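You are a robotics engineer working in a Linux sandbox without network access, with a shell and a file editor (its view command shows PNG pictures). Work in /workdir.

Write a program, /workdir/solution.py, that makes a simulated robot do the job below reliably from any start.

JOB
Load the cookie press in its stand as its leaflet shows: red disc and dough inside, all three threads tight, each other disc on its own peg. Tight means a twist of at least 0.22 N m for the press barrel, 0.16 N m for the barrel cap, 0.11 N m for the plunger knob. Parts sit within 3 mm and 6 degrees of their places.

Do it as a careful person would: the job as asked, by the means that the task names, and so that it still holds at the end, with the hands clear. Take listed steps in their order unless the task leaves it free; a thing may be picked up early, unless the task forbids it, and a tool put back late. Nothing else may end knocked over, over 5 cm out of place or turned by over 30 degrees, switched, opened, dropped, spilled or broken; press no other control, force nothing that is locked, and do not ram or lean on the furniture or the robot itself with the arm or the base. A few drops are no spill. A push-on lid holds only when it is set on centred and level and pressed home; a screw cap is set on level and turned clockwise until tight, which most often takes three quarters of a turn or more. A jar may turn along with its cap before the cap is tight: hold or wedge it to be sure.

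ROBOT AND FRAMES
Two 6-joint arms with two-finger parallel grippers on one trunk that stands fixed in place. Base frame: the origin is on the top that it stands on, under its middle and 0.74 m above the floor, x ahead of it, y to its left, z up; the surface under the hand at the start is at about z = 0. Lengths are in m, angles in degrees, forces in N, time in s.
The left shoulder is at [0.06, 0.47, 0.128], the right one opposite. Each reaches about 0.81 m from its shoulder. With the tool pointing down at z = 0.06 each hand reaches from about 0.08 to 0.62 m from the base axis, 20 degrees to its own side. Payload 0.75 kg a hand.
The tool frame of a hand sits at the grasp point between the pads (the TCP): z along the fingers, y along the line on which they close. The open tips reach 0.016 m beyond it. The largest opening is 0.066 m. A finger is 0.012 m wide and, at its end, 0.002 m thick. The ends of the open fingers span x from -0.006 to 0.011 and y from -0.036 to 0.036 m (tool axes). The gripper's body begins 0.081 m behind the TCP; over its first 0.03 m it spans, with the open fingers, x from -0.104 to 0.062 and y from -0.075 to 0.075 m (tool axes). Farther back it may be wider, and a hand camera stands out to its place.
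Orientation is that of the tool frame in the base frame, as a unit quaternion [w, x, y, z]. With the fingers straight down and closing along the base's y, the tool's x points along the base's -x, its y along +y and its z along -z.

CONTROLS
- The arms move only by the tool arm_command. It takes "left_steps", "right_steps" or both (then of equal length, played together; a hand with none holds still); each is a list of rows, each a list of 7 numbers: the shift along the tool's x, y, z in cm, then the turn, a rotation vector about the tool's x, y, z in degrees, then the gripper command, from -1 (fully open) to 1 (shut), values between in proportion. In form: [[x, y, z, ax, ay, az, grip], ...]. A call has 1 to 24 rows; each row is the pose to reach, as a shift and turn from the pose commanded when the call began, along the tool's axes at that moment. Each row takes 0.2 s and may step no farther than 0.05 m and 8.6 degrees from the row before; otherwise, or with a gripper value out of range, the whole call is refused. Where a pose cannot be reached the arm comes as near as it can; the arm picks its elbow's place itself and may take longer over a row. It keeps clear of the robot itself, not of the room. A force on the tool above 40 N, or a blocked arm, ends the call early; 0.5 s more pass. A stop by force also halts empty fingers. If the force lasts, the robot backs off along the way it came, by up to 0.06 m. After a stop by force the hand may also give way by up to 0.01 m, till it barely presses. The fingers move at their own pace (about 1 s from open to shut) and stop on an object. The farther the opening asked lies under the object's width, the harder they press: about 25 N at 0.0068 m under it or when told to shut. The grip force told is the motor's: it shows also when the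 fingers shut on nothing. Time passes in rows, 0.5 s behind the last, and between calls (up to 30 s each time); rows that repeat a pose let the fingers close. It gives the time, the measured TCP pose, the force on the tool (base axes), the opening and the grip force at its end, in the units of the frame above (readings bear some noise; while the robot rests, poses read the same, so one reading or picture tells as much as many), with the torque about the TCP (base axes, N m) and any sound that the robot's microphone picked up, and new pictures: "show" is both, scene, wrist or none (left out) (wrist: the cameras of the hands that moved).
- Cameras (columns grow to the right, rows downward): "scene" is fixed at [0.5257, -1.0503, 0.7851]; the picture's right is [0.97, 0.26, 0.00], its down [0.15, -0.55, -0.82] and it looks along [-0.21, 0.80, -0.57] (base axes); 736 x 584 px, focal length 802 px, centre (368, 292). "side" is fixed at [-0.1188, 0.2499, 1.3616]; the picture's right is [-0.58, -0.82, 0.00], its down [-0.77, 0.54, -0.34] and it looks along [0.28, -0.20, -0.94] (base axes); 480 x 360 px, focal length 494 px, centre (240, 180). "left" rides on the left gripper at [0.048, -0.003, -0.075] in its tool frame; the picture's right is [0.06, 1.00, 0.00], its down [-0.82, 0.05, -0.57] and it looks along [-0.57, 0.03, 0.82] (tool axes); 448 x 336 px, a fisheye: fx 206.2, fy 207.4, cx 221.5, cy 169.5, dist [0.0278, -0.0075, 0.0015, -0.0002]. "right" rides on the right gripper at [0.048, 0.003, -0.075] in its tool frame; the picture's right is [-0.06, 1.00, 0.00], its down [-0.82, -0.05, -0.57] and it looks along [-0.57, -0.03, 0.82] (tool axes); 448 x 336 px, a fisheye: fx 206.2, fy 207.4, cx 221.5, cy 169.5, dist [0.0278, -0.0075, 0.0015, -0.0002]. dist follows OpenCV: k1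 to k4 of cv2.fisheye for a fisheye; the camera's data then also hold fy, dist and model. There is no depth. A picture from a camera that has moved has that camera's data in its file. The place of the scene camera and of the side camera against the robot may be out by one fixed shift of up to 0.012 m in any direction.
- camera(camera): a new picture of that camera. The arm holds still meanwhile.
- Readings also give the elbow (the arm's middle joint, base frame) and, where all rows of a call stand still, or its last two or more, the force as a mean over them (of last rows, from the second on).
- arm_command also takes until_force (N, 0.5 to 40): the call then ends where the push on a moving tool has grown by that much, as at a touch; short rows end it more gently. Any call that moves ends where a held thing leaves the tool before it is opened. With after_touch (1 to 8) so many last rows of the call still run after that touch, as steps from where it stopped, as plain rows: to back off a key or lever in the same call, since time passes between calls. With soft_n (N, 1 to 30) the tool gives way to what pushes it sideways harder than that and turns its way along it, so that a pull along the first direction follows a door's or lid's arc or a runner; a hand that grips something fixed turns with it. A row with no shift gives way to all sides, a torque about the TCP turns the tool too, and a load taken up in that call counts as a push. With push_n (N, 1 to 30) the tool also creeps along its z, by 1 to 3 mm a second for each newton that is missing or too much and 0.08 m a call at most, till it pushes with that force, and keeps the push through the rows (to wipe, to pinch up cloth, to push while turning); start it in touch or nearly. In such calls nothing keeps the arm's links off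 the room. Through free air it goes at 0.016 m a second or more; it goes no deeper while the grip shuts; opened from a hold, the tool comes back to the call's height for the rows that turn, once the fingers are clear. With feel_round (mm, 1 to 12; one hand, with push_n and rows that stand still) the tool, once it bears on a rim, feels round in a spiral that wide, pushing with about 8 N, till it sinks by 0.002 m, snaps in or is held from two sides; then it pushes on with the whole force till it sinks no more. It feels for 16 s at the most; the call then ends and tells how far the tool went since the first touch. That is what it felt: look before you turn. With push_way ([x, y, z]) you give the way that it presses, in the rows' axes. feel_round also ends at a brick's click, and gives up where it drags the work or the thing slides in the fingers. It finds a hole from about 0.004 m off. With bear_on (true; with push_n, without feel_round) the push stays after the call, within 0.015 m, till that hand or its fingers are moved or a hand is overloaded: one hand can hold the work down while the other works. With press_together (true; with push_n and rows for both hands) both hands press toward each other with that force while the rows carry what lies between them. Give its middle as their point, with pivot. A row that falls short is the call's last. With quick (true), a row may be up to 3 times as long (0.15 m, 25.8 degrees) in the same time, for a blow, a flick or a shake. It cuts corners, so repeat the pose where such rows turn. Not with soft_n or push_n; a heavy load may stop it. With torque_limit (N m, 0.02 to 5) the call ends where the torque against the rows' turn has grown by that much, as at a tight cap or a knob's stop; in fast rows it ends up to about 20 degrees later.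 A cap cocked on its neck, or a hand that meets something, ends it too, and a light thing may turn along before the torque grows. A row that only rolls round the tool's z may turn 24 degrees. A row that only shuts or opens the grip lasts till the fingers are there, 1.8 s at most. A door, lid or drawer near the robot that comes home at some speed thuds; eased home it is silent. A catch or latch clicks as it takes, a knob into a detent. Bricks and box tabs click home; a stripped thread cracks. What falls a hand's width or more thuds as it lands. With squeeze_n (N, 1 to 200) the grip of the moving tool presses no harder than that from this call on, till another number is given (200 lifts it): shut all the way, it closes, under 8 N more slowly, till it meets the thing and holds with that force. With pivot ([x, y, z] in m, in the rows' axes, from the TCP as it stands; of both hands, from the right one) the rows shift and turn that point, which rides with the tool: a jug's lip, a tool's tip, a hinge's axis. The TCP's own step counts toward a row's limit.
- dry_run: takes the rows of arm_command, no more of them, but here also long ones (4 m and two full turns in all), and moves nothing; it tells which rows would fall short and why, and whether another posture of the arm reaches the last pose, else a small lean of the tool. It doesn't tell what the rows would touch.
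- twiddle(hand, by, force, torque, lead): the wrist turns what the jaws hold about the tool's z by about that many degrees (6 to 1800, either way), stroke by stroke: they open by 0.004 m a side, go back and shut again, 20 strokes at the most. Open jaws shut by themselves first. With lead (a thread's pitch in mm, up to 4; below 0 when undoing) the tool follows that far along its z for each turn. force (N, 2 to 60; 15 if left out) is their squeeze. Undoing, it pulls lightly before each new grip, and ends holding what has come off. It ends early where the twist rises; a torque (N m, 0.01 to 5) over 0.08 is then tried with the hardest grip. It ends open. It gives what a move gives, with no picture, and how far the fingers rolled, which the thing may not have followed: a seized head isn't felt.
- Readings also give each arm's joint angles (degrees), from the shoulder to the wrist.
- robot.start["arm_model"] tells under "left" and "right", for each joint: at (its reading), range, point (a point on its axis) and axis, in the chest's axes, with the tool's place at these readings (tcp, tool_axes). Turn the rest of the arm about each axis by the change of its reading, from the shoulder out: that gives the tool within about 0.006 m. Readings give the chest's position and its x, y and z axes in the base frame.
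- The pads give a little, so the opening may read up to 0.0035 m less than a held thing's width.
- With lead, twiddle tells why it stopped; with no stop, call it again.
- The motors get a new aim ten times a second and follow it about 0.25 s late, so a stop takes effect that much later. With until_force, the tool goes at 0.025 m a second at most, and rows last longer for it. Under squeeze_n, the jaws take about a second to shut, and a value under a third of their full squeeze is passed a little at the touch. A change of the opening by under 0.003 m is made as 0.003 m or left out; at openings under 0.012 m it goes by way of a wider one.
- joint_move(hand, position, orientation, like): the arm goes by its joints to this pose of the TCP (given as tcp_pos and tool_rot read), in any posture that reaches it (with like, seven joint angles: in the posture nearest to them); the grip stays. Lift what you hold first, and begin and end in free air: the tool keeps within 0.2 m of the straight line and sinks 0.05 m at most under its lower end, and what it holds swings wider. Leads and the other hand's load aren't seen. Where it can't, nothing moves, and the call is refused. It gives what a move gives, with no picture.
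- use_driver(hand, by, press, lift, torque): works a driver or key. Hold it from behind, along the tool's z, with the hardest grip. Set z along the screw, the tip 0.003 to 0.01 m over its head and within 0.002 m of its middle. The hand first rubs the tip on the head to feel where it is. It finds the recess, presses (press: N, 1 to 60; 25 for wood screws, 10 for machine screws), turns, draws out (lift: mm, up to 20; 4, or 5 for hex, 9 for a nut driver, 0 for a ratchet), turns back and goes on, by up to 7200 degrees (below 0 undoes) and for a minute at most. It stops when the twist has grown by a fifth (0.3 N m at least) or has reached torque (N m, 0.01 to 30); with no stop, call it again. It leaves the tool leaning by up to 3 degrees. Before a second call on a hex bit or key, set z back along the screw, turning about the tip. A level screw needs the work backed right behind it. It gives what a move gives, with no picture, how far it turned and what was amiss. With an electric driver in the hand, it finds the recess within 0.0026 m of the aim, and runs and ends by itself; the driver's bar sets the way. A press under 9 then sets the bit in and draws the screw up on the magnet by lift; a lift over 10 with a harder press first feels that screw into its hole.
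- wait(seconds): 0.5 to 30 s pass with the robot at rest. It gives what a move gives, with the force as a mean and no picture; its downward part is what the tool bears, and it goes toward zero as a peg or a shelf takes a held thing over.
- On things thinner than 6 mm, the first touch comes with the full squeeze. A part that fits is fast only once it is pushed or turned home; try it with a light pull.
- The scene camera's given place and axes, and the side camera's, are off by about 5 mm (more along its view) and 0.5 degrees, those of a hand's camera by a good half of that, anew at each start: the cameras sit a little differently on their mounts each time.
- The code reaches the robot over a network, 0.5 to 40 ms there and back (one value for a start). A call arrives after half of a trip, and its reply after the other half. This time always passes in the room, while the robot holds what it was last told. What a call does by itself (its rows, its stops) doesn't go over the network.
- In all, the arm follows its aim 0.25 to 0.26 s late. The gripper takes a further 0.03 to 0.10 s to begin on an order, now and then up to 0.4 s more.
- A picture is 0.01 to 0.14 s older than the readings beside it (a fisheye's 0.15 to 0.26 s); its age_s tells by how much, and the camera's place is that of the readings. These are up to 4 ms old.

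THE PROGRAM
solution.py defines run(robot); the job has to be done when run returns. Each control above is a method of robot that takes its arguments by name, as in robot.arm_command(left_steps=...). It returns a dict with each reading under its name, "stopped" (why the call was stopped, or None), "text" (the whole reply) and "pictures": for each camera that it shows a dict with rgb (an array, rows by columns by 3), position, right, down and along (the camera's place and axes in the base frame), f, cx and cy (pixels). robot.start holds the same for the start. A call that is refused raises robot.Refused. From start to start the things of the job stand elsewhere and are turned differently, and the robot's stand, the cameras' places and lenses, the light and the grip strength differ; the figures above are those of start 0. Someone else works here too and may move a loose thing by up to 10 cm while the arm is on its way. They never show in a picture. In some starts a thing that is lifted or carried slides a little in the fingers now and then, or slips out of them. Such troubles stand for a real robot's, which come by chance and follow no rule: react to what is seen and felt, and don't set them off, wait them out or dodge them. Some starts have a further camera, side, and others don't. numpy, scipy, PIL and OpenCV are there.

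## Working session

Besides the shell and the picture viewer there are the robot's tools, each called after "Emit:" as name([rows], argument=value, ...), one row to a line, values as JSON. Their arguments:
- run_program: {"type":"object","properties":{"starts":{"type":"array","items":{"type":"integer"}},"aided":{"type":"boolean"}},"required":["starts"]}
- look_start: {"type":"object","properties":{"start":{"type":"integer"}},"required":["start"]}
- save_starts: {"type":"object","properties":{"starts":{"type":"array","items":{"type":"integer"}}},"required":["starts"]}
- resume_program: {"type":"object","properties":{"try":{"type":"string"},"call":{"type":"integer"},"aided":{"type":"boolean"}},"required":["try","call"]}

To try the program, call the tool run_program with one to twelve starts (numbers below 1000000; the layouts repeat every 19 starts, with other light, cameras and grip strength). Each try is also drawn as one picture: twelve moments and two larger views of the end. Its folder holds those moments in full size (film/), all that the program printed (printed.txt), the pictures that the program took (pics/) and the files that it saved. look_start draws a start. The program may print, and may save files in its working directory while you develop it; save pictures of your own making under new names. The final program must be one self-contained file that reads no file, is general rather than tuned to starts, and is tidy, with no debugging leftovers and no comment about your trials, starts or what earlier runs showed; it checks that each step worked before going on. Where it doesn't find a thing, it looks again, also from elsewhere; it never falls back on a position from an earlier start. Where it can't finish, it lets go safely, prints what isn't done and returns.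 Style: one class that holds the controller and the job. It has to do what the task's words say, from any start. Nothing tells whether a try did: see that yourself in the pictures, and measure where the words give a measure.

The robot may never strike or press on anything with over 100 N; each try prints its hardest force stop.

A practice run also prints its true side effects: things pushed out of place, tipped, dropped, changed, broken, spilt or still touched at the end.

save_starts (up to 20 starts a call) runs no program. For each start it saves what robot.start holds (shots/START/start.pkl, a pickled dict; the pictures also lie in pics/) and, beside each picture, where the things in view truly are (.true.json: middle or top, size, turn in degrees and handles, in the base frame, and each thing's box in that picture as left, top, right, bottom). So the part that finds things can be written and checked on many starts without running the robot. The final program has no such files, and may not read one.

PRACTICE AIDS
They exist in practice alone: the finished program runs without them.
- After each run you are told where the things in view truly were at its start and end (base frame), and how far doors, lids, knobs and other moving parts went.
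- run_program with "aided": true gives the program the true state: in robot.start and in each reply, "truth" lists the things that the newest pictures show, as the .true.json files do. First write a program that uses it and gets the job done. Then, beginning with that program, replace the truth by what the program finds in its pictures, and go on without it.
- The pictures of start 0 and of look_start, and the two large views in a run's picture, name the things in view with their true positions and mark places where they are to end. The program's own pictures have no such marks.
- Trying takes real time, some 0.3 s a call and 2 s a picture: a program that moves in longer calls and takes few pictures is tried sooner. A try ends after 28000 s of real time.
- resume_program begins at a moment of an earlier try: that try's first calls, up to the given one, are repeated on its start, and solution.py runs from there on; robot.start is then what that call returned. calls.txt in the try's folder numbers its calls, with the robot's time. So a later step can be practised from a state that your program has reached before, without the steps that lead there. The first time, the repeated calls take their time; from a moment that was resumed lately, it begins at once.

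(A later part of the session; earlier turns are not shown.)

```bash
cd /workdir && cat src/a_head.py src/f_screw.py src/z_run.py
```

```text
"""Load the cookie press as its leaflet shows.

The leaflet's order is: nose ring into the stand, red disc into the ring, barrel, dough,
plunger, cap, knob, and last the blue, green and yellow discs onto their pegs.

The arms' readings are some degrees off, so each arm first calibrates itself on the stand,
whose shape is known. Parts are then found and measured with the hand cameras. Lengths are
in metres and angles in radians; poses are 4 x 4 matrices in the base frame.
"""
from contextlib import contextmanager, suppress
from itertools import product
from types import SimpleNamespace

import cv2
import numpy as np
from scipy.optimize import least_squares
from scipy.spatial.transform import Rotation

DEG = np.pi / 180
UP = np.array([0.0, 0.0, 1.0])

# The arm: its six joints among the seven that are read, and its gripper.
JOINTS = [0, 1, 3, 4, 5, 6]
OPENING = 0.066
PAD = np.array([0.004, 0, 0.010])
TURNING_PAD = np.array([0.001, 0, 0.010])
CAMERA = np.array([0.048, 0, -0.075])
LEAST_BEND = 9 * DEG
# How far each joint rests from its aim after a falling and after a rising move: with no load,
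# and for each metre of the lever on which the arm's weight acts.
BARE_LAG = np.array([[0.2, 0.2, 0.55, 0.2, 0.3, 0.25], [-0.2, -0.28, -0.03, -0.25, -0.18, -0.25]]) * DEG
LOAD_LAG = np.array([[0, 4.3, 1.7, 3.5, 3.8, 0], [0, 1.5, 0, 3.5, 0.4, 0]]) * DEG
# Spheres (x, y, z, radius) in the tool frame; a finger's y counts from its pad.
FINGER_SPHERES = np.array([[4, 2, 10, 4], [2, 7, -8, 9], [0, 13, -28, 16], [8, 17, -50, 20], [-14, 17, -55, 18]]) / 1e3
BODY_SPHERES = np.array([[-6, y, -98, 28] for y in (-50, -25, 0, 25, 50)] + [
    [49, 0, -78, 15], [-85, 0, -112, 31], [-48, 0, -125, 25], [0, 0, -145, 40], [0, 0, -195, 40]]) / 1e3
FINGER_OUTLINE = np.array([[9, 0, 15], [-1, 0, 15], [-27, 7, -52], [-32, 8, -75], [-32, 90, -80], [20, 90, -80],
                           [25, 32, -57], [27, 26, -44], [19.5, 25, -37.5]]) / 1e3
MAST_SPHERES = np.array([[0, 0, 20, 55], [0, 0, 70, 45]] + [[-0.3 * z, 0, 90 + z, 28] for z in range(20, 420, 30)]) / 1e3

# The stand, with x from its well to its end peg.
STAND_HALF = np.array([0.115, 0.065])
STAND_TOP = 0.0273
WELL_X, WELL_RADIUS = -0.068, 0.032
BOSS_RADIUS, BOSS_TOP, PEG_TOP = 0.014, 0.0378, 0.055
PEGS = {"blue": (0.012, 0.032), "green": (0.012, -0.032), "yellow": (0.076, 0.0)}
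DISCS = ("red", *PEGS)

# The parts, in the leaflet's order. A part's frame sits in the middle of its foot, with z along
# its axis. The pads take it at `grip`, where it is `width` wide, and part to `opening` to let go.
# Over the table, its foot meets what receives it at `rim`, has entered below `inside`, is let go
# at `release` and rests at `seat`.
PARTS = {name: SimpleNamespace(receiver=receiver, **dict(zip(
    ("radius", "height", "grip", "width", "opening", "rim", "inside", "release", "seat"), np.array(sizes) / 1e3)))
    for name, receiver, *sizes in (
        ("ring", "stand", 31, 20, 14, 62, 66, 28, 25.5, 22, 22),
        ("red", "ring", 26, 6, 9, 52, 58, 42, 44, 44, 25),
        ("barrel", "ring", 26.5, 100, 65, 53, 66, 42, 39, 36, 36),
        ("dough", "barrel", 21.5, 60, 52, 41, 56, 131, 125, 96, 31),
        ("plunger", "barrel", 23, 90, 68, 12, 40, 131, 125, 91, 91),
        ("cap", "barrel", 31, 17, 9, 62, 66, 131, 128, 124, 124),
        ("knob", "plunger", 20, 31, 21, 40, 56, 181, 181.5, 177, 177),
        ("blue", "stand", 26, 6, 5, 52, 58, 55, 49, 38, 38),
        ("green", "stand", 26, 6, 5, 52, 58, 55, 49, 38, 38),
        ("yellow", "stand", 26, 6, 5, 52, 58, 55, 49, 38, 38))}
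# The turned parts' outlines, as radius and height in mm from foot to top.
PROFILES = {
    "ring": [(30.8, 0), (30.8, 19.6)],
    "barrel": [(26.5, 0), (26.5, 100)],
    "dough": [(18, 0), (21.2, 2.5), (21.3, 57.5), (18, 60)],
    "plunger": [(23, 0), (23, 7), (5.8, 7.5), (5.8, 75.5), (3.6, 77.5), (3.6, 88.5), (2.6, 89.6)],
    "cap": [(30.4, 0), (30.4, 16), (29.6, 17)],
    "knob": [(10.4, 0), (10.5, 9), (18.4, 14), (19.9, 24), (15.8, 29.8)],
    **{name: [(25.2, 0), (25.9, 1), (25.9, 5), (25.2, 6)] for name in DISCS}}
# How a part enters a close fit: its lean, and how far its low edge first keeps off the wall and then dips past the rim.
EASING = {"ring": (12 * DEG, 0.003, 0.0045), "barrel": (12 * DEG, 0.005, 0.009),
          "plunger": (8 * DEG, 0.003, 0.006), "cap": (8 * DEG, 0.003, 0.006)}
# Where a part that doesn't enter is tried in turn, in steps ahead and aside.
GROPING = (0, 0), (0, 0), (1, 0), (-1, 0), (0, 1), (0, -1), (2, 0), (-2, 0), (1, 1), (-1, -1), (1, -1), (-1, 1)
# The angles, in degrees, by which a part that has fallen may be tipped.
TIPPED = {"ring": (90, 180), "barrel": (0,), "dough": (90,), "plunger": (103,), "cap": (92, 180), "knob": (60, 90, 180)}
SAUCER_FLOOR, DRAINER_TOP = 0.004, 0.013
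# Forces in N: the grip that doesn't dent the dough, and the push at which a part is taken to bear.
DOUGH_SQUEEZE, LIGHT_TOUCH = 4, 4.5
# The cap's foot is at this height when its hole meets the tip of the plunger's rod.
ROD_ENTRY = 0.167

# While one hand turns a part by `grip` till a mean of its wrist's `readings` is `torque`, which allows for
# the joints' friction, the other keeps `base` from turning along, at `height`. Tight, the part rests at `seat`.
THREADS = {
    "barrel": SimpleNamespace(grip=0.085, turns=1.5, seat=0.031, torque=0.36, readings=2, base="ring", height=0.039,
                              pad=PAD, leans=(45, 55, 65)),
    "cap": SimpleNamespace(grip=0.009, turns=1.5, seat=0.119, torque=0.3, readings=3, base="barrel", height=0.085,
                           pad=PAD, leans=(70, 78, 85)),
    "knob": SimpleNamespace(grip=0.021, turns=6.0, seat=0.170, torque=0.055, readings=8, base="plunger", height=0.152,
                            pad=PAD - 0.004 * UP, leans=(85, -85))}
RUNNING_TORQUE = 0.33
KNOB_PUSH = 20

# How far a first guess may be off, as three shifts and three turns: for the stand, for a part that lies loose, seen from afar
# or from near, one that has fallen, one that other pictures have placed, one that sits in the stand, one just put there that
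# is upright, cocked or leaning, and one between the pads (tool axes).
STANDING = (0.01, 0.01, 0.0004, 0.003, 0.003, 0.05)
AFAR = (0.005, 0.005, 1e-4, 1e-4, 1e-4, 0.1)
NEAR = (0.005, 0.005, 0.001, 1e-4, 1e-4, 0.1)
FALLEN = (0.008, 0.008, 0.008, 0.2, 0.2, 0.2)
VIEWED = (0.0015, 0.0015, 0.0015, 0.01, 0.01, 0.01)
SEATED = (0.003, 0.003, 0.0007, 0.01, 0.01, 1e-4)
UPRIGHT = (0.001, 0.001, 0.004, 0.005, 0.005, 1e-4)
COCKED = (0.001, 0.001, 0.004, 0.06, 0.06, 1e-4)
LEANING = (0.003, 0.003, 0.002, 0.06, 0.06, 1e-4)
GRIPPED = (0.002, 0.0005, 0.002, 0.01, 0.08, 0.01)

# The leaflet leans away from the robot; its frame sits in the middle of its foot.
LEAFLET_HALF_WIDTH, LEAFLET_DEPTH, LEAFLET_HEIGHT = 0.21, 0.193, 0.265

# The parts of the table on which things are looked for: least and greatest x and y.
TABLE = np.array([[-0.04, -0.46], [0.66, 0.52]])
LEAFLET_AREA = np.array([[0.33, -0.22], [0.65, 0.22]])
TABLE_BACK = 0.42
CLUTTER_CELL = 0.004
# The table stands in a corner: how far ahead and to the left the arms may go.
ROOM = (0.73, 0.59)

ATTEMPTS = 8


class Trouble(Exception):
    """A step did not go as planned."""


# ---------------------------------------------------------------- geometry

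def pose(position=(0, 0, 0), rotation=None):
    result = np.eye(4)
    result[:3, 3] = position
    if rotation is not None:
        result[:3, :3] = rotation
    return result


def turn(vector):
    """Rotation matrix of a rotation vector."""
    return cv2.Rodrigues(np.asarray(vector, float))[0]


def turn_y(angle):
    c, s = np.cos(angle), np.sin(angle)
    return np.array([[c, 0, s], [0, 1, 0], [-s, 0, c]])


def turn_z(angle):
    c, s = np.cos(angle), np.sin(angle)
    return np.array([[c, -s, 0], [s, c, 0], [0, 0, 1]])


def nudge(x):
    """Pose of a shift x[:3] and a rotation vector x[3:]."""
    return pose(x[:3], turn(x[3:]))


def as_nudge(frame):
    return np.r_[frame[:3, 3], Rotation.from_matrix(frame[:3, :3]).as_rotvec()]


def inverse(frame):
    return pose(-frame[:3, :3].T @ frame[:3, 3], frame[:3, :3].T)


def apply(frame, points):
    return np.asarray(points) @ frame[:3, :3].T + frame[:3, 3]


def shifted(frame, shift):
    return pose(frame[:3, 3] + shift, frame[:3, :3])


def heading(vector):
    return np.arctan2(vector[1], vector[0])


def length(vector):
    return np.linalg.norm(vector, axis=-1)


def wrapped(angle):
    return (angle + np.pi) % (2 * np.pi) - np.pi


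def pointing(yaw, pitch=0.0):
    """Tool axes with the fingers down, leaning by `pitch` toward the heading `yaw`."""
    return turn_z(yaw) @ turn_y(np.pi - pitch)


def grasp_frame(height, lean, pad=PAD):
    """A part's frame in the tool frame, when the pads hold it at `height` and lean from its axis."""
    axes = pointing(0, lean)
    return inverse(pose(height * UP - axes @ pad, axes))


def on_table(x, y, yaw=0.0, z=0.0):
    return pose((x, y, z), turn_z(yaw))


def about(point, vector):
    """The motion that turns everything about a point by a rotation vector."""
    return pose(point, turn(vector)) @ pose(-point)


def middle(name, frame):
    return apply(frame, PARTS[name].height / 2 * UP)


def tilt(frame):
    return np.arccos(np.clip(frame[2, 2], -1, 1))


def end_for_end(name):
    return pose(PARTS[name].height * UP, turn_y(np.pi))


def resting(name, angle=0.0, z=0.0):
    """A part's pose with its middle over the origin, tipped by `angle` and with its lowest point at the height `z`."""
    axes = turn_y(angle)
    return pose((-axes[0, 2] * PARTS[name].height / 2, 0, z - (hull_points(name) @ axes[2]).min()), axes)


def resting_poses(name, fallen=False):
    """The ways in which a loose part may rest over the origin, each with the headings that look different and its odds."""
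    angles = [90 if name == "barrel" else 0, *TIPPED.get(name, ()) * fallen]
    trays = [SAUCER_FLOOR] if name == "dough" else [DRAINER_TOP] if name in DISCS else []
    yaws = np.arange(0, 180 if name in ("barrel", "dough") else 360, 7.5 if PARTS[name].height > 0.05 else 15) * DEG
    return [(resting(name, angle * DEG, z), yaws if angle % 180 else (0,), -0.05 * rank)
            for (rank, z), angle in product(enumerate(trays + [0] + [STAND_TOP] * fallen), angles)]


def top(name, frame):
    return apply(frame, hull_points(name))[:, 2].max()


def is_tipped(name, frame):
    """Whether a part has to be stood up first; the barrel can be taken as it lies."""
    return name != "barrel" and tilt(frame) > 45 * DEG

    # ------------------------------------------------------------ screwing

    def sweeps(self, arm, name):
        """For a hand that turns a part: each lean with its postures in clockwise order, None where there is none."""
        frame = pose(self.places[name][:3, 3])
        for lean in np.array([0, 12, 22, 35]) * DEG:
            grasp = grasp_frame(THREADS[name].grip, lean, TURNING_PAD)
            spins = self.bearing(arm, frame[:3, 3]) + np.arange(160, -161, -10) * DEG
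            tools = [frame @ on_table(0, 0, spin) @ inverse(grasp) for spin in spins]
            postures = [self.solve(arm, tool) if self.solve(arm, shifted(tool, 0.045 * UP)) is not None else None
                        for tool in tools]
            postures = [q if q is not None and abs(q[4]) > 20 * DEG
                        and self.clearance(arm, [q], ["arm", *self.placed], OPENING)[0] > 0.01 else None for q in postures]
            yield lean, postures

    def holds(self, arm, thread, place):
        """The ways in which a hand can come in from the side and hold a thread's base, whose axis runs through `place`."""
        frame = on_table(*place[:2, 3])
        for lean, aside, climb in product(thread.leans, np.arange(-75, 76, 15) * DEG, (0.01, 0.035)):
            yaw = self.bearing(arm, frame[:3, 3]) + aside
            tool = frame @ on_table(0, 0, yaw + np.pi * (lean < 0)) @ inverse(grasp_frame(thread.height, lean * DEG, thread.pad))
            back = turn_z(yaw) @ (-0.06, 0, climb)
            path = [self.solve(arm, shifted(tool, share * back)) for share in (0, 0.5, 1)]
            if all(q is not None for q in path) and np.ptp(path, axis=0).max() < 45 * DEG:
                room = self.clearance(arm, path, ["arm", thread.base, "red", "dough"], PARTS[thread.base].opening, True).min()
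                cost = 0.5 * abs(path[0][3]) + 6 * max(20 * DEG - abs(path[0][4]), 0) + 150 * max(0.012 - room, 0) + 20 * climb
                if room > 0.001:
                    yield SimpleNamespace(arm=arm, thread=thread, axis=frame[:2, 3], tool=tool, back=back, q=path[0], cost=cost)

    def choose_screwing(self, name):
        """The holding hand's way in, and the turning hand's first posture and stroke beside it."""
        best = SimpleNamespace(cost=np.inf)
        for arm in self.arms:
            holds = list(self.holds(self.other(arm), THREADS[name], self.places[name]))
            for lean, postures in self.sweeps(arm, name):
                spheres = [None if q is None else self.spheres(arm, q, OPENING) for q in postures]
                for hold in holds:
                    others = self.spheres(hold.arm, hold.q, PARTS[THREADS[name].base].opening)
                    first = None
                    for k, own in enumerate(spheres):
                        if own is None or (length(own[:, None, :3] - others[:, :3]) - own[:, 3:] - others[:, 3]).min() < 0.01:
                            first = None
                        elif first is None or np.abs(postures[k] - postures[k - 1]).max() > 25 * DEG:
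                            first = k
                        elif k - first > 4 and (cost := hold.cost + 4 * lean + 25 / (k - first)) < best.cost:
                            stroke = (k - first) * 10 * DEG
                            best = SimpleNamespace(cost=cost, arm=arm, hold=hold, q=postures[first], stroke=stroke)
        if np.isinf(best.cost):
            raise Trouble(f"the hands cannot get at the {name} part together")
        return best

    def screwed(self, arm, name, tool, angle, near, push=0.0):
        """The posture that has followed a part's thread from `tool` by `angle` and aims lower by `push`, or None."""
        thread = THREADS[name]
        depth = (PARTS[name].seat - thread.seat) / thread.turns * angle / (2 * np.pi) + 0.002 + push
        goal = shifted(about(apply(tool, (0, 0, TURNING_PAD[2])), -angle * UP) @ tool, -depth * UP)
        q = self.solve(arm, goal, near, bend=0.5 * LEAST_BEND)
        return q if q is not None and np.abs(q - near).max() < 25 * DEG else None

    def run_down(self, arm, name, tool, angle):
        """Turn briskly. Returns whether a twist stopped the hand."""
        path = [self.joints(arm)]
        for turned in np.linspace(0, angle, 2 + int(angle / (7 * DEG)))[1:]:
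            if (q := self.screwed(arm, name, tool, turned, path[-1])) is None:
                break
            path.append(q)
        return "torque" in (self.follow(arm, path[1:], free=False, torque_limit=RUNNING_TORQUE) or "")

    def wind_up(self, arm, name, tool, angle, pushing):
        """Turn on step by step. Returns whether the wrist has felt the twist that is wanted.

        A stop on torque is of no use here: the hand runs past it and comes back, which loosens the thread.
        """
        thread = THREADS[name]
        twists, push = [0] * thread.readings, 0.0
        for turned in np.linspace(0, angle, 2 + int(angle / (4 * DEG)))[1:]:
            if pushing and arm.push < KNOB_PUSH:
                push += 0.0013
            if (q := self.screwed(arm, name, tool, turned, self.joints(arm), push)) is None:
                break
            self.follow(arm, [q], free=False)
            twists.append(arm.twist)
            if not pushing and np.mean(twists[-thread.readings:]) > thread.torque:
                return True
        if pushing:
            self.press(arm, -0.8 * push)
        return False

    def stroke(self, arm, holder, name, tool, angle, manner):
        """Grip a part and turn it clockwise: "run" it down briskly, "wind" it up, or "push" on it while winding.

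        Returns whether the twist ended the stroke.
        """
        base = THREADS[name].base
        if self.sink(arm, tool) > 0.004:
            raise Trouble(f"the fingers do not get round the {name} part")
        self.set_fingers(arm, 0)
        before = self.tool(arm)
        self.press(arm, 0.002)
        self.set_fingers(holder, 0)
        for hand, part in ((arm, name), (holder, base)):
            if abs(hand.gap - PARTS[part].width + 0.001) > 0.004:
                raise Trouble(f"the {hand.name} hand does not hold the {part} part")
        if manner == "run":
            ended = self.run_down(arm, name, before, angle)
        else:
            ended = self.wind_up(arm, name, before, angle, manner == "push")
        turned = (heading(before[:3, 1]) - heading(self.tool(arm)[:3, 1]) + 10 * DEG) % (2 * np.pi) - 10 * DEG
        self.turns[name] += turned / (2 * np.pi)
        self.set_fingers(holder, PARTS[base].opening)
        self.set_fingers(arm, OPENING)
        return ended

    def trim_height(self, arm, goal):
        """Aim a resting hand higher or lower if it is off a pose's height; its joints creep as their friction gives."""
        if abs(high := self.miss(arm, goal)[2]) > 0.0025:
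            self.press(arm, np.clip(high, -0.004, 0.004))

    @contextmanager
    def reaching_in(self, hold, mark):
        """Have a hand's open fingers round a thread's base, after measuring its axis on the part `mark`.

        A level move says little of the joints' friction, so the height is set last.
        """
        arm, opening = hold.arm, PARTS[hold.thread.base].opening
        self.set_fingers(arm, opening)
        view = self.view_stand(arm, np.array([WELL_X, 0, hold.thread.height]), (30, 15, 45, 0))
        shift = np.r_[self.sight_placed(view, mark) - hold.axis, 0]
        if length(shift) > 0.008:
            raise Trouble(f"the {mark} part has moved")
        hold.tool = shifted(hold.tool, shift)
        self.travel(arm, self.solve(arm, shifted(hold.tool, hold.back)))
        try:
            for share in (0.7, 0):
                goal = shifted(hold.tool, share * hold.back)
                self.settle(arm, goal, back=0.2 * hold.back)
                for _ in range(6):
                    self.trim_height(arm, goal)
            yield
        finally:
            self.set_fingers(arm, opening)
            self.glide(arm, shifted(hold.tool, hold.back), 0.01, free=False)

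    def screw(self, name):
        """Bring one hand in to hold a thread's base while the other turns the part tight."""
        plan, mark = self.choose_screwing(name), "barrel" if name == "barrel" else "cap"
        arm, thread = plan.arm, THREADS[name]
        grasp = inverse(self.forward(arm, plan.q)) @ pose(self.places[name][:3, 3])
        self.park(arm)
        self.set_fingers(arm, OPENING)
        with self.reaching_in(plan.hold, mark):
            try:
                twisted = self.turn_tight(arm, plan.hold, name, mark, plan.q, grasp, plan.stroke)
            finally:
                self.set_fingers(arm, OPENING)
                self.lift(arm, 0.03)
        self.places[name] = self.home(name, thread.seat)
        self.tight.append(name)
        self.withdraw()
        self.check_thread(arm, name, twisted)

    def check_thread(self, arm, name, twisted):
        """Look how far a part has gone down its thread: it may need more turns, or not have caught at all."""
        thread = THREADS[name]
        travel = PARTS[name].seat - thread.seat
        high = 0.0 if self.is_seated(arm, name) else self.foot(name) - thread.seat
        if twisted and high < 0.0025:
            return
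        self.tight.remove(name)
        if 0.0025 <= high < travel - 0.0015:
            self.turns[name] = thread.turns * (1 - high / travel)
            raise Trouble(f"the {name} part is not yet down")
        self.placed.remove(name)
        self.turns[name] = 0.0
        raise Trouble(f"the {name} part turns without its thread")

    def turn_tight(self, arm, hold, name, mark, q, grasp, angle):
        """Run a part down its thread stroke by stroke, and wind it up when it is near its seat; False if no twist is felt.

        A twist that comes early may be a passing touch, so it is tried twice more. The plunger's thin
        rod slips in the holding hand before the knob is tight, so the knob gets two more strokes with
        a growing push: then the dough holds the plunger's head as well.
        """
        thread, part = THREADS[name], PARTS[name]
        low = part.height - thread.grip + 0.012
        tool = pose(self.places[name][:3, 3]) @ inverse(grasp)
        self.travel(arm, self.solve(arm, shifted(tool, (low + 0.012) * UP), q, bend=0.5 * LEAST_BEND))
        manners = ["run"] * 3 + ["wind"] + ["push"] * 2 * (name == "knob")
        for _ in range(3 + len(manners) + int(max(thread.turns - self.turns[name], 0) * 2 * np.pi / angle)):
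            left = (thread.turns - self.turns[name]) * 2 * np.pi
            if left < 30 * DEG:
                manners = [manner for manner in manners if manner != "run"]
            axis = self.sight_placed(self.without(self.look(arm), [name] if name != mark else []), mark)
            foot = np.interp(self.turns[name], (0, thread.turns), (part.seat, thread.seat))
            self.places[name] = on_table(*axis, z=self.stand[2, 3] + foot)
            tool = self.places[name] @ inverse(grasp)
            self.settle(arm, shifted(tool, low * UP), 0.0007 if name == "cap" else 0.0012)
            self.trim_height(hold.arm, hold.tool)
            wanted = left - 12 * DEG if manners[0] == "run" else 100 * DEG
            if self.stroke(arm, hold.arm, name, tool, min(angle, wanted), manners[0]) or manners[0] == "push":
                del manners[0]
            self.lift(arm, low + 0.012 - self.miss(arm, tool)[2])
            if not manners:
                return True
            self.swing(arm, self.solve(arm, shifted(tool, (low + 0.012) * UP), q, bend=0.5 * LEAST_BEND))
        return False


def run(robot):
    CookiePressLoader(robot).work()
```

```bash
cd /workdir && cat src/e_hands.py src/e_hands2.py
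```

```text
    # ------------------------------------------------------------ choosing grasps

    def stance(self, arm, frame, grasp, rise, ignore, gap=OPENING):
        """The best tool pose for holding a part at `frame`, with a free way up by `rise`, and its cost.

        On the drainer, fingers that close along its rails would land on them. A stretched arm
        has no reach to spare for a part that slides in the fingers.
        """
        rails = self.rails * (abs(frame[2, 3] - DRAINER_TOP) < 0.003)
        best = SimpleNamespace(cost=np.inf)
        for spin in np.arange(0, 360, 15) * DEG:
            tool = frame @ on_table(0, 0, spin) @ inverse(grasp)
            path = [self.solve(arm, shifted(tool, z * UP)) for z in (0, rise / 2, rise)]
            if abs(tool[2, 1]) > 0.2 or any(q is None for q in path):
                continue
            q = np.array(path)
            cost = (0.8 * np.abs(q[:, 3]).max() + 0.25 * np.abs(q[:, 5]).max() + 6 * max(abs(rails @ tool[:2, 1]) - 0.55, 0)
                    + 6 * max(25 * DEG - np.abs(q[:, 4]).min(), 0) + 6 * max(42 * DEG - q[:, 2].min(), 0))
            if cost < best.cost and np.ptp(q, axis=0).max() < 50 * DEG:
                room = self.clearance(arm, path, ignore, gap, landing=True).min()
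                cost += 150 * max(0.015 - room, 0) if room > 0.001 else np.inf
                if cost < best.cost:
                    best = SimpleNamespace(cost=cost, tool=tool, spin=spin, q=path[0], room=room)
        return best

    def home(self, name, z):
        """A part's upright pose over its place, with its foot at the height `z`."""
        receiver = PARTS[name].receiver
        if receiver == "stand":
            return self.stand @ on_table(*PEGS.get(name, (WELL_X, 0)), z=z)
        return on_table(*self.places[receiver][:2, 3], z=z + self.stand[2, 3])

    @staticmethod
    def clear_height(name):
        """The height at which a part's foot is well clear of all that it goes into or over."""
        return PARTS["knob" if name == "cap" else name].rim + 0.025

    def touching(self, name, frame):
        """What a hand need not keep clear of while it holds a part at `frame`: the part, and in its place what bears it."""
        at_home = length((frame - self.home(name, 0))[:2, 3]) < 0.02
        return [name] if not at_home else [name, name + " peg"] if name in PEGS else [name, *self.placed]

    def home_stance(self, arm, name, grasp, ignore=()):
        part = PARTS[name]
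        frame, rise = self.home(name, part.release), self.clear_height(name) - part.release
        return self.stance(arm, frame, grasp, rise, [*self.touching(name, frame), *ignore], part.opening)

    def choose_grasp(self, name, frame, homeward=True):
        """The arm and grasp that best take a part from `frame` and, if `homeward`, bring it to its place."""
        part = PARTS[name]
        leans = {"barrel": (75, 65, -75), "knob": (30, 20, 40, 50)}.get(name, (0, 15, 30, 45, -20, 58))
        if is_tipped(name, frame):
            leans = (45, -45, 58, 30, 75, 135, -135, 122, -122, 148)
        either_end = not self.barrel_end_known if name == "barrel" else name == "dough" and is_tipped(name, frame)
        frames = [frame, frame @ end_for_end(name)] if either_end else [frame]
        ignore = ["arm", *self.touching(name, frame)]
        best = SimpleNamespace(cost=np.inf)
        for arm, (rank, lean), frame in product(self.arms, enumerate(leans), frames):
            grasp = grasp_frame(part.grip, lean * DEG)
            pick = self.stance(arm, frame, grasp, self.headroom(name, frame) + 0.035, ignore)
            cost = 0.4 * rank + pick.cost
            if cost < best.cost and homeward:
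                cost += self.home_stance(arm, name, grasp, ["arm"]).cost
            if cost < best.cost:
                best = SimpleNamespace(cost=cost, arm=arm, grasp=grasp, frame=frame, tool=pick.tool)
        return best

    @staticmethod
    def on_tray(frame):
        return 0.002 < frame[2, 3] < 0.016 and tilt(frame) < 45 * DEG

    def on_stand(self, frame):
        return (np.abs(apply(inverse(self.stand), frame[:3, 3])[:2]) < STAND_HALF).all()

    @staticmethod
    def headroom(name, frame):
        """How far over its grasp the fingertips are clear of a part."""
        return top(name, frame) - apply(frame, PARTS[name].grip * UP)[2] + 0.012

    # ------------------------------------------------------------ taking and putting

    def retarget(self, view, name, tool):
        """A grasp's tool pose, moved to where a picture shows the part; None if it doesn't show it."""
        seen = self.sight(view, name, NEAR)
        if seen is None:
            return None
        tool, self.places[name] = seen @ inverse(self.places[name]) @ tool, seen
        return tool

    def close_in(self, arm, name, tool, low):
        """Come down to `low` over a grasp, following the part by eye. Returns the grasp's tool pose, or None.

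        A level hand doesn't see what is under it, so it looks at an upright barrel beforehand.
        """
        heights = low + 0.035, low
        if name == "barrel" and tilt(self.places[name]) < 45 * DEG:
            view = self.overlook(arm, middle(name, self.places[name]), (0.17, 0.2, 0.24), (30, 15, 45, 0))
            if (tool := self.retarget(view, name, tool)) is None:
                return None
            heights = ()
        self.travel(arm, self.solve(arm, shifted(tool, (low + 0.035) * UP)))
        for height in heights:
            for _ in range(4):
                self.settle(arm, shifted(tool, height * UP), 0.0015)
                before, tool = tool, self.retarget(self.look(arm), name, tool)
                if tool is None:
                    return None
                if length((tool - before)[:3, 3]) < 0.004:
                    break
        return tool

    def vacate(self, name):
        """Note what a part leaves behind: a tray, or bare table."""
        frame = self.places[name]
        if self.on_tray(frame):
            self.trays.append(frame[:3, 3])
        elif not self.on_stand(frame):
            self.clutter[length((table_grid(CLUTTER_CELL, 0) - middle(name, frame))[..., :2]) < self.extent(name) + 0.025] = 0

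    def take(self, name):
        """Pick a part up, if possible in a grasp that can bring it to its place. Returns the arm.

        One that has fallen over is first set on its foot again, a quarter turn at a time.
        """
        for _ in range(6):
            plan = self.choose_grasp(name, self.places[name], homeward=not is_tipped(name, self.places[name]))
            if np.isinf(plan.cost):
                plan = self.choose_grasp(name, self.places[name], homeward=False)
            if np.isinf(plan.cost):
                raise Trouble(f"no hand can get at the {name} part")
            arm, self.places[name] = plan.arm, plan.frame
            self.vacate(name)
            low = self.headroom(name, plan.frame)
            self.park(self.other(arm))
            self.set_fingers(arm, OPENING)
            tool = self.close_in(arm, name, plan.tool, low)
            if tool is not None and self.grasp(arm, name, tool, low):
                if not is_tipped(name, plan.frame):
                    return arm
                self.sight_held(arm)
                self.set_down(arm)
            elif self.on_stand(plan.frame):
                self.lose(name)
                break
            self.search(arm, name)
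        raise Trouble(f"the {name} part could not be picked up")

    def grasp(self, arm, name, tool, low):
        """Go down round a part, shut the fingers and lift; False if they don't hold it."""
        part = PARTS[name]
        self.settle(arm, shifted(tool, low * UP))
        if self.sink(arm, tool) < 0.004:
            self.set_fingers(arm, 0, DOUGH_SQUEEZE if name == "dough" else 200)
            if abs(arm.gap - part.width + 0.001) < 0.004:
                arm.held, arm.grasp, arm.taken = name, inverse(self.tool(arm)) @ self.places[name], tool
                arm.grasp[1, 3] -= apply(arm.grasp, part.grip * UP)[1]
            else:
                self.set_fingers(arm, OPENING)
        self.glide(arm, shifted(tool, (low + 0.035) * UP), 0.01, free=False)
        return arm.held is not None

    def release(self, arm):
        """Let go and rise. Fingers that cannot open are wedged in something, and close a little so as not to lift it."""
        name, arm.held = arm.held, None
        self.set_fingers(arm, PARTS[name].opening)
        if arm.gap < PARTS[name].opening - 0.005:
            self.set_fingers(arm, arm.gap - 0.004, DOUGH_SQUEEZE)
        self.lift(arm, self.headroom(name, self.places[name]) + (0.045 if name == "cap" else 0.015))

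    def free_spots(self, name):
        """Points of the table with room for a part, the nearest to the well first."""
        spots = table_grid(0.03, 0, np.array([[0.1, -0.3], [0.52, 0.4]])).reshape(-1, 3)
        rooms = [length(np.maximum(np.abs(apply(inverse(self.stand), spots)[:, :2]) - STAND_HALF, 0)),
                 -apply(inverse(self.leaflet), spots)[:, 0], length(spots) - 0.06]
        rooms += [length((spots - arm.shoulder)[:, :2]) - 0.12 for arm in self.arms]
        trays = self.trays + [frame[:3, 3] for frame in self.places.values() if self.on_tray(frame)]
        rooms += [length((spots - tray)[:, :2]) - 0.06 for tray in trays]
        rooms += [length((spots - middle(other, frame))[:, :2]) - self.extent(other)
                  for other, frame in self.places.items() if other != name]
        spots = spots[np.min(rooms, axis=0) > self.extent(name) + 0.025]
        return spots[np.argsort(length(spots - self.home("ring", 0)[:3, 3]))]

    @staticmethod
    def extent(name):
        part = PARTS[name]
        return np.hypot(part.radius, part.height / 2) if name == "barrel" else part.radius

    def landing(self, arm, name, rest):
        """The tool's pose for setting a part down as at `rest`, best where a hand can bring it on to its place; or None."""
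        yaws = np.arange(0, 360, 45) * DEG if tilt(rest) > 45 * DEG else (0,)
        best, tool = np.inf, None
        for rank, spot in enumerate(self.free_spots(name)[::2]):
            for yaw in yaws:
                frame = on_table(*spot[:2], yaw) @ rest
                stance = self.stance(arm, frame, arm.grasp, self.headroom(name, rest) + 0.035, [name, "arm"])
                if stance.cost < best:
                    cost = stance.cost + min(self.choose_grasp(name, frame, not is_tipped(name, frame)).cost, 50)
                    if cost < best:
                        best, tool = cost, stance.tool
            if best < 2 + 0.3 * rank:
                break
        return tool

    def set_down(self, arm):
        """Put the held part on a free spot of the table, or else where it was: the barrel on its side, all else on its foot.

        If the grasp doesn't allow that, it is put down a quarter turn from there.
        """
        name, arm.held = arm.held, None
        tools = (self.landing(arm, name, resting(name, angle * DEG)) for angle in ((90, 0) if name == "barrel" else (0, 90)))
        tool = next((each for each in tools if each is not None), arm.taken)
        arm.held, place = name, tool @ arm.grasp
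        self.travel(arm, self.solve(arm, shifted(tool, (self.headroom(name, place) + 0.035) * UP)))
        self.settle(arm, shifted(tool, 0.01 * UP), 0.003)
        self.sink(arm, shifted(tool, -0.001 * UP), 0.003, LIGHT_TOUCH)
        self.release(arm)
        self.places[name] = place

    def lift(self, arm, rise):
        q = self.joints(arm)
        path = self.straight(arm, q, shifted(self.tool(arm), rise * UP), 0.01)
        self.follow(arm, path or [self.raised(arm, q, z) for z in np.linspace(0, rise, 6)[1:]], free=False)

    @staticmethod
    def carrying(arm, frame, yaw):
        """The tool's pose that has the held part upright at `frame`, with the hand's heading `yaw`."""
        tool = pose(frame[:3, 3]) @ inverse(arm.grasp)
        return about(frame[:3, 3], (yaw + np.pi / 2 - heading(tool[:3, 1])) * UP) @ tool

    def ease(self, arm, tool, depth):
        """Enter a close fit edge first: dip one edge past the rim, slide till it bears, and come upright.

        `tool` has the held part upright with its foot at the rim. The barrel goes in with its far edge first.
        """
        name, foot = arm.held, apply(tool, arm.grasp[:3, 3])
        (lean, back, dip), outward = EASING[name], -1 if name == "cap" else 1
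        keys = [(lean, -back, 0.004), (lean, -back, -0.7 * dip), (lean, 0.0015, -dip),
                (0, 0.0015, -min(dip, depth)), (0, 0.0005, -depth)]
        keys = np.vstack([keys[:1]] + [np.linspace(a, b, 5)[1:] for a, b in zip(keys, keys[1:])])
        options = []
        for share, way in product((1, 0.65), np.cross(tool[:3, 1], UP) * [[1], [-1]]):
            poses = [shifted(about(foot + PARTS[name].radius * way, share * angle * np.cross(UP, way)) @ tool,
                             outward * slide * way + z * UP) for angle, slide, z in keys]
            path = [self.solve(arm, each, self.joints(arm), bend=0.5 * LEAST_BEND) for each in poses]
            if all(q is not None for q in path):
                room = self.clearance(arm, path[8:9], [name, *self.placed], landing=True)[0]
                leading = way @ tool[:3, 2] if name == "barrel" else 0
                options.append((min(room, 0.02) + 0.01 * path[0][2] + 0.1 * (share + leading), poses, path))
        if not options:
            return self.sink(arm, shifted(tool, -depth * UP), 0.002)
        _, poses, path = max(options, key=lambda option: option[0])
        self.settle(arm, poses[0], 0.001, point=arm.grasp[:3, 3])
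        self.follow(arm, path[1:], free=False)
        return self.sink(arm, poses[-1], 0.002)

    def sight_ring(self, arm):
        """Measure the ring past the held red disc in the last picture. Returns how far the disc is beside its axis."""
        with suppress(Trouble):
            self.sight_placed(self.without(arm.view, ["red"]), "ring")
        return length((self.places["red"] - self.places["ring"])[:2, 3])

    def centre_disc(self, arm, yaw):
        """Bring the red disc into the middle of the ring's mouth by eye; False if it stays aside.

        The fingers don't fit into the ring beside it, so it has to sink the rest of the way without touching the rim.
        """
        self.sight_ring(arm)
        for attempt in range(6):
            tool = self.carrying(arm, self.home("red", PARTS["red"].rim - 0.002), yaw)
            self.settle(arm, shifted(tool, 0.006 * UP), 0.0005, point=arm.grasp[:3, 3])
            self.glide(arm, tool, 0.002, free=False)
            self.sight_held(arm)
            if self.sight_ring(arm) < 0.0008 + 0.0001 * attempt:
                return True
        return False

    def enter(self, arm, yaw, offset, rim, floor, wary):
        """Lower the held part from over `rim` toward `floor`. Returns the height at which its foot then shows.

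        If `wary`, it first makes sure that the stand is still there.
        """
        name = arm.held
        self.settle(arm, self.carrying(arm, self.home(name, rim + 0.012), yaw), 0.004)
        self.sight_held(arm)
        if wary and self.stand_has_moved(arm):
            return np.inf
        if name == "red":
            return self.foot(name) if self.centre_disc(arm, yaw) else np.inf
        if name == "knob":
            self.sight_rod(arm)
        tool = shifted(self.carrying(arm, self.home(name, rim), yaw), offset)
        if name in EASING and rim <= PARTS[name].rim:
            self.ease(arm, tool, rim - floor)
        else:
            self.settle(arm, shifted(tool, 0.005 * UP), point=arm.grasp[:3, 3])
            self.sink(arm, shifted(tool, (floor - rim) * UP), 0.002)
        self.sight_held(arm)
        return self.foot(name)

    def foot(self, name):
        """The height of a part's foot over the table under the stand."""
        return self.places[name][2, 3] - self.stand[2, 3]

    def barrel_has_caught(self, arm):
        """Only one end of the barrel is caught by the ring's thread; the other hand's camera sees how deep it is."""
        watcher = self.other(arm)
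        view = self.view_stand(watcher, np.array([WELL_X, 0, 0.06]), (30, 15, 45, 0))
        self.park(watcher)
        past = hide(view, apply(shifted(self.places["barrel"], 0.012 * UP), hull_points("barrel")))
        aside = length(self.sight_placed(past, "ring") - self.places["barrel"][:2, 3])
        caught, sunk, rim = PARTS["barrel"].seat, THREADS["barrel"].seat, PARTS["barrel"].rim
        doubt = 4e-4, 4e-4, 0.004, 0.03, 0.03, 1e-4
        seen = best_supported(fit([view], part_shape("barrel"), self.home("barrel", z), doubt, (2.5, 2.5))
                              for z in (caught, sunk, rim))
        foot = seen.pose[2, 3] - self.stand[2, 3]
        if aside > 0.008 or foot > rim - 0.002 or not shows("barrel", seen):
            raise Trouble("the barrel is not in the ring")
        return foot > (caught + 2 * sunk) / 3

    def knob_has_caught(self, arm):
        """Raised and moved from side to side, a knob that has caught its thread takes the rod along."""
        tool, rod = self.tool(arm), []
        for aside in (0, 0.004, -0.004, 0):
            self.glide(arm, shifted(tool, 0.016 * UP + aside * tool[:3, 1]), 0.004, free=False)
            if aside:
                self.look(arm)
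                rod.append(self.sight_rod(arm))
        caught = length(rod[0] - rod[1]) > 0.0012
        if caught:
            self.places["plunger"][:3, 3] = np.mean(rod, axis=0)
            self.sink(arm, tool, 0.004)
        return caught

    def insert(self, arm):
        """Bring the held part to its place and let it go."""
        name, yaw, stand = arm.held, None, None
        part = PARTS[name]
        floor = THREADS[name].seat - 0.003 if name == "barrel" else max(part.release - 0.001, part.rim - 0.012)
        step = 0.0012 if name == "knob" else 0.0015
        # A tight barrel brings the ring along, which meets the well's edge that much later.
        late = part.seat - THREADS[name].seat if name in self.tight else 0
        for ahead, aside in GROPING:
            if yaw is None:
                self.sight_held(arm)
                yaw = self.aim_at_home(arm)
                above = self.carrying(arm, self.home(name, self.clear_height(name)), yaw)
                self.travel(arm, self.solve(arm, above, bend=0.5 * LEAST_BEND))
            wary, stand = stand is None or length((self.stand - stand)[:2, 3]) > 0.005, self.stand
            offset = turn_z(yaw) @ (ahead, aside, 0) * step
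            foot = self.enter(arm, yaw, offset, ROD_ENTRY, ROD_ENTRY - 0.016, wary) if name == "cap" else 0
            if foot < ROD_ENTRY - 0.012:
                foot = self.enter(arm, yaw, offset, part.rim - late, floor, wary)
            if foot < part.inside - late and (name != "knob" or self.knob_has_caught(arm)):
                break
            self.lift(arm, self.clear_height(name) - self.places[name][2, 3])
            if np.isinf(foot) or name != "knob":
                yaw = None
        else:
            raise Trouble(f"the {name} part does not go into its place")
        if name == "barrel" and name not in self.tight:
            caught, self.barrel_end_known = self.barrel_has_caught(arm), True
            if not caught:
                self.lift(arm, 0.04)
                arm.grasp = arm.grasp @ end_for_end(name)
                raise Trouble("the barrel's thread did not catch, so its other end goes down")
        rest = max(self.foot(name) - part.release, 0)
        self.sink(arm, shifted(self.tool(arm), -rest * UP), push=LIGHT_TOUCH)
        (self.release_dough if name == "dough" else self.release)(arm)

    def release_dough(self, arm):
        """The dough drops the rest of the way and may tip the press over, so the other hand holds the barrel if it can."""
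        holder = self.other(arm)
        holds = [hold for hold in self.holds(holder, THREADS["cap"], self.places["barrel"])
                 if self.clearance(holder, [hold.q], ["stand", *self.placed], OPENING)[0] > 0.005]
        if holds:
            with suppress(Trouble), self.reaching_in(min(holds, key=lambda hold: hold.cost), "barrel"):
                self.set_fingers(holder, 0)
                self.release(arm)
        if arm.held:
            self.release(arm)
        with suppress(Trouble):
            self.park(holder)

    def aim_at_home(self, arm):
        """Measure what is to receive the held part, and return the heading that the hand is to have there."""
        name = arm.held
        part = PARTS[name]
        stance = self.home_stance(arm, name, arm.grasp)
        if not np.isinf(stance.cost):
            point = np.array([*PEGS.get(name, (WELL_X, 0)), min(part.rim, 0.12)])
            view = self.view_stand(arm, point, (0, 15, 30, 45), heading(stance.tool[:3, 1]) - np.pi / 2)
            if name == "knob":
                self.places["plunger"][:2, 3] = self.sight_placed(view, "cap")
                self.sight_rod(arm)
            elif name == "barrel":
                # A ring that has left the well hangs on the barrel's thread, and goes back with it.
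                self.places["ring"] = self.home("ring", PARTS["ring"].seat)
                if name not in self.tight:
                    with suppress(Trouble):
                        self.sight_placed(view, "ring")
            elif part.receiver != "stand":
                self.sight_placed(view, part.receiver)
            stance = self.home_stance(arm, name, arm.grasp)
        if np.isinf(stance.cost):
            raise Trouble(f"the {arm.name} hand cannot bring the {name} part to its place")
        return heading(stance.tool[:3, 1]) - np.pi / 2
```

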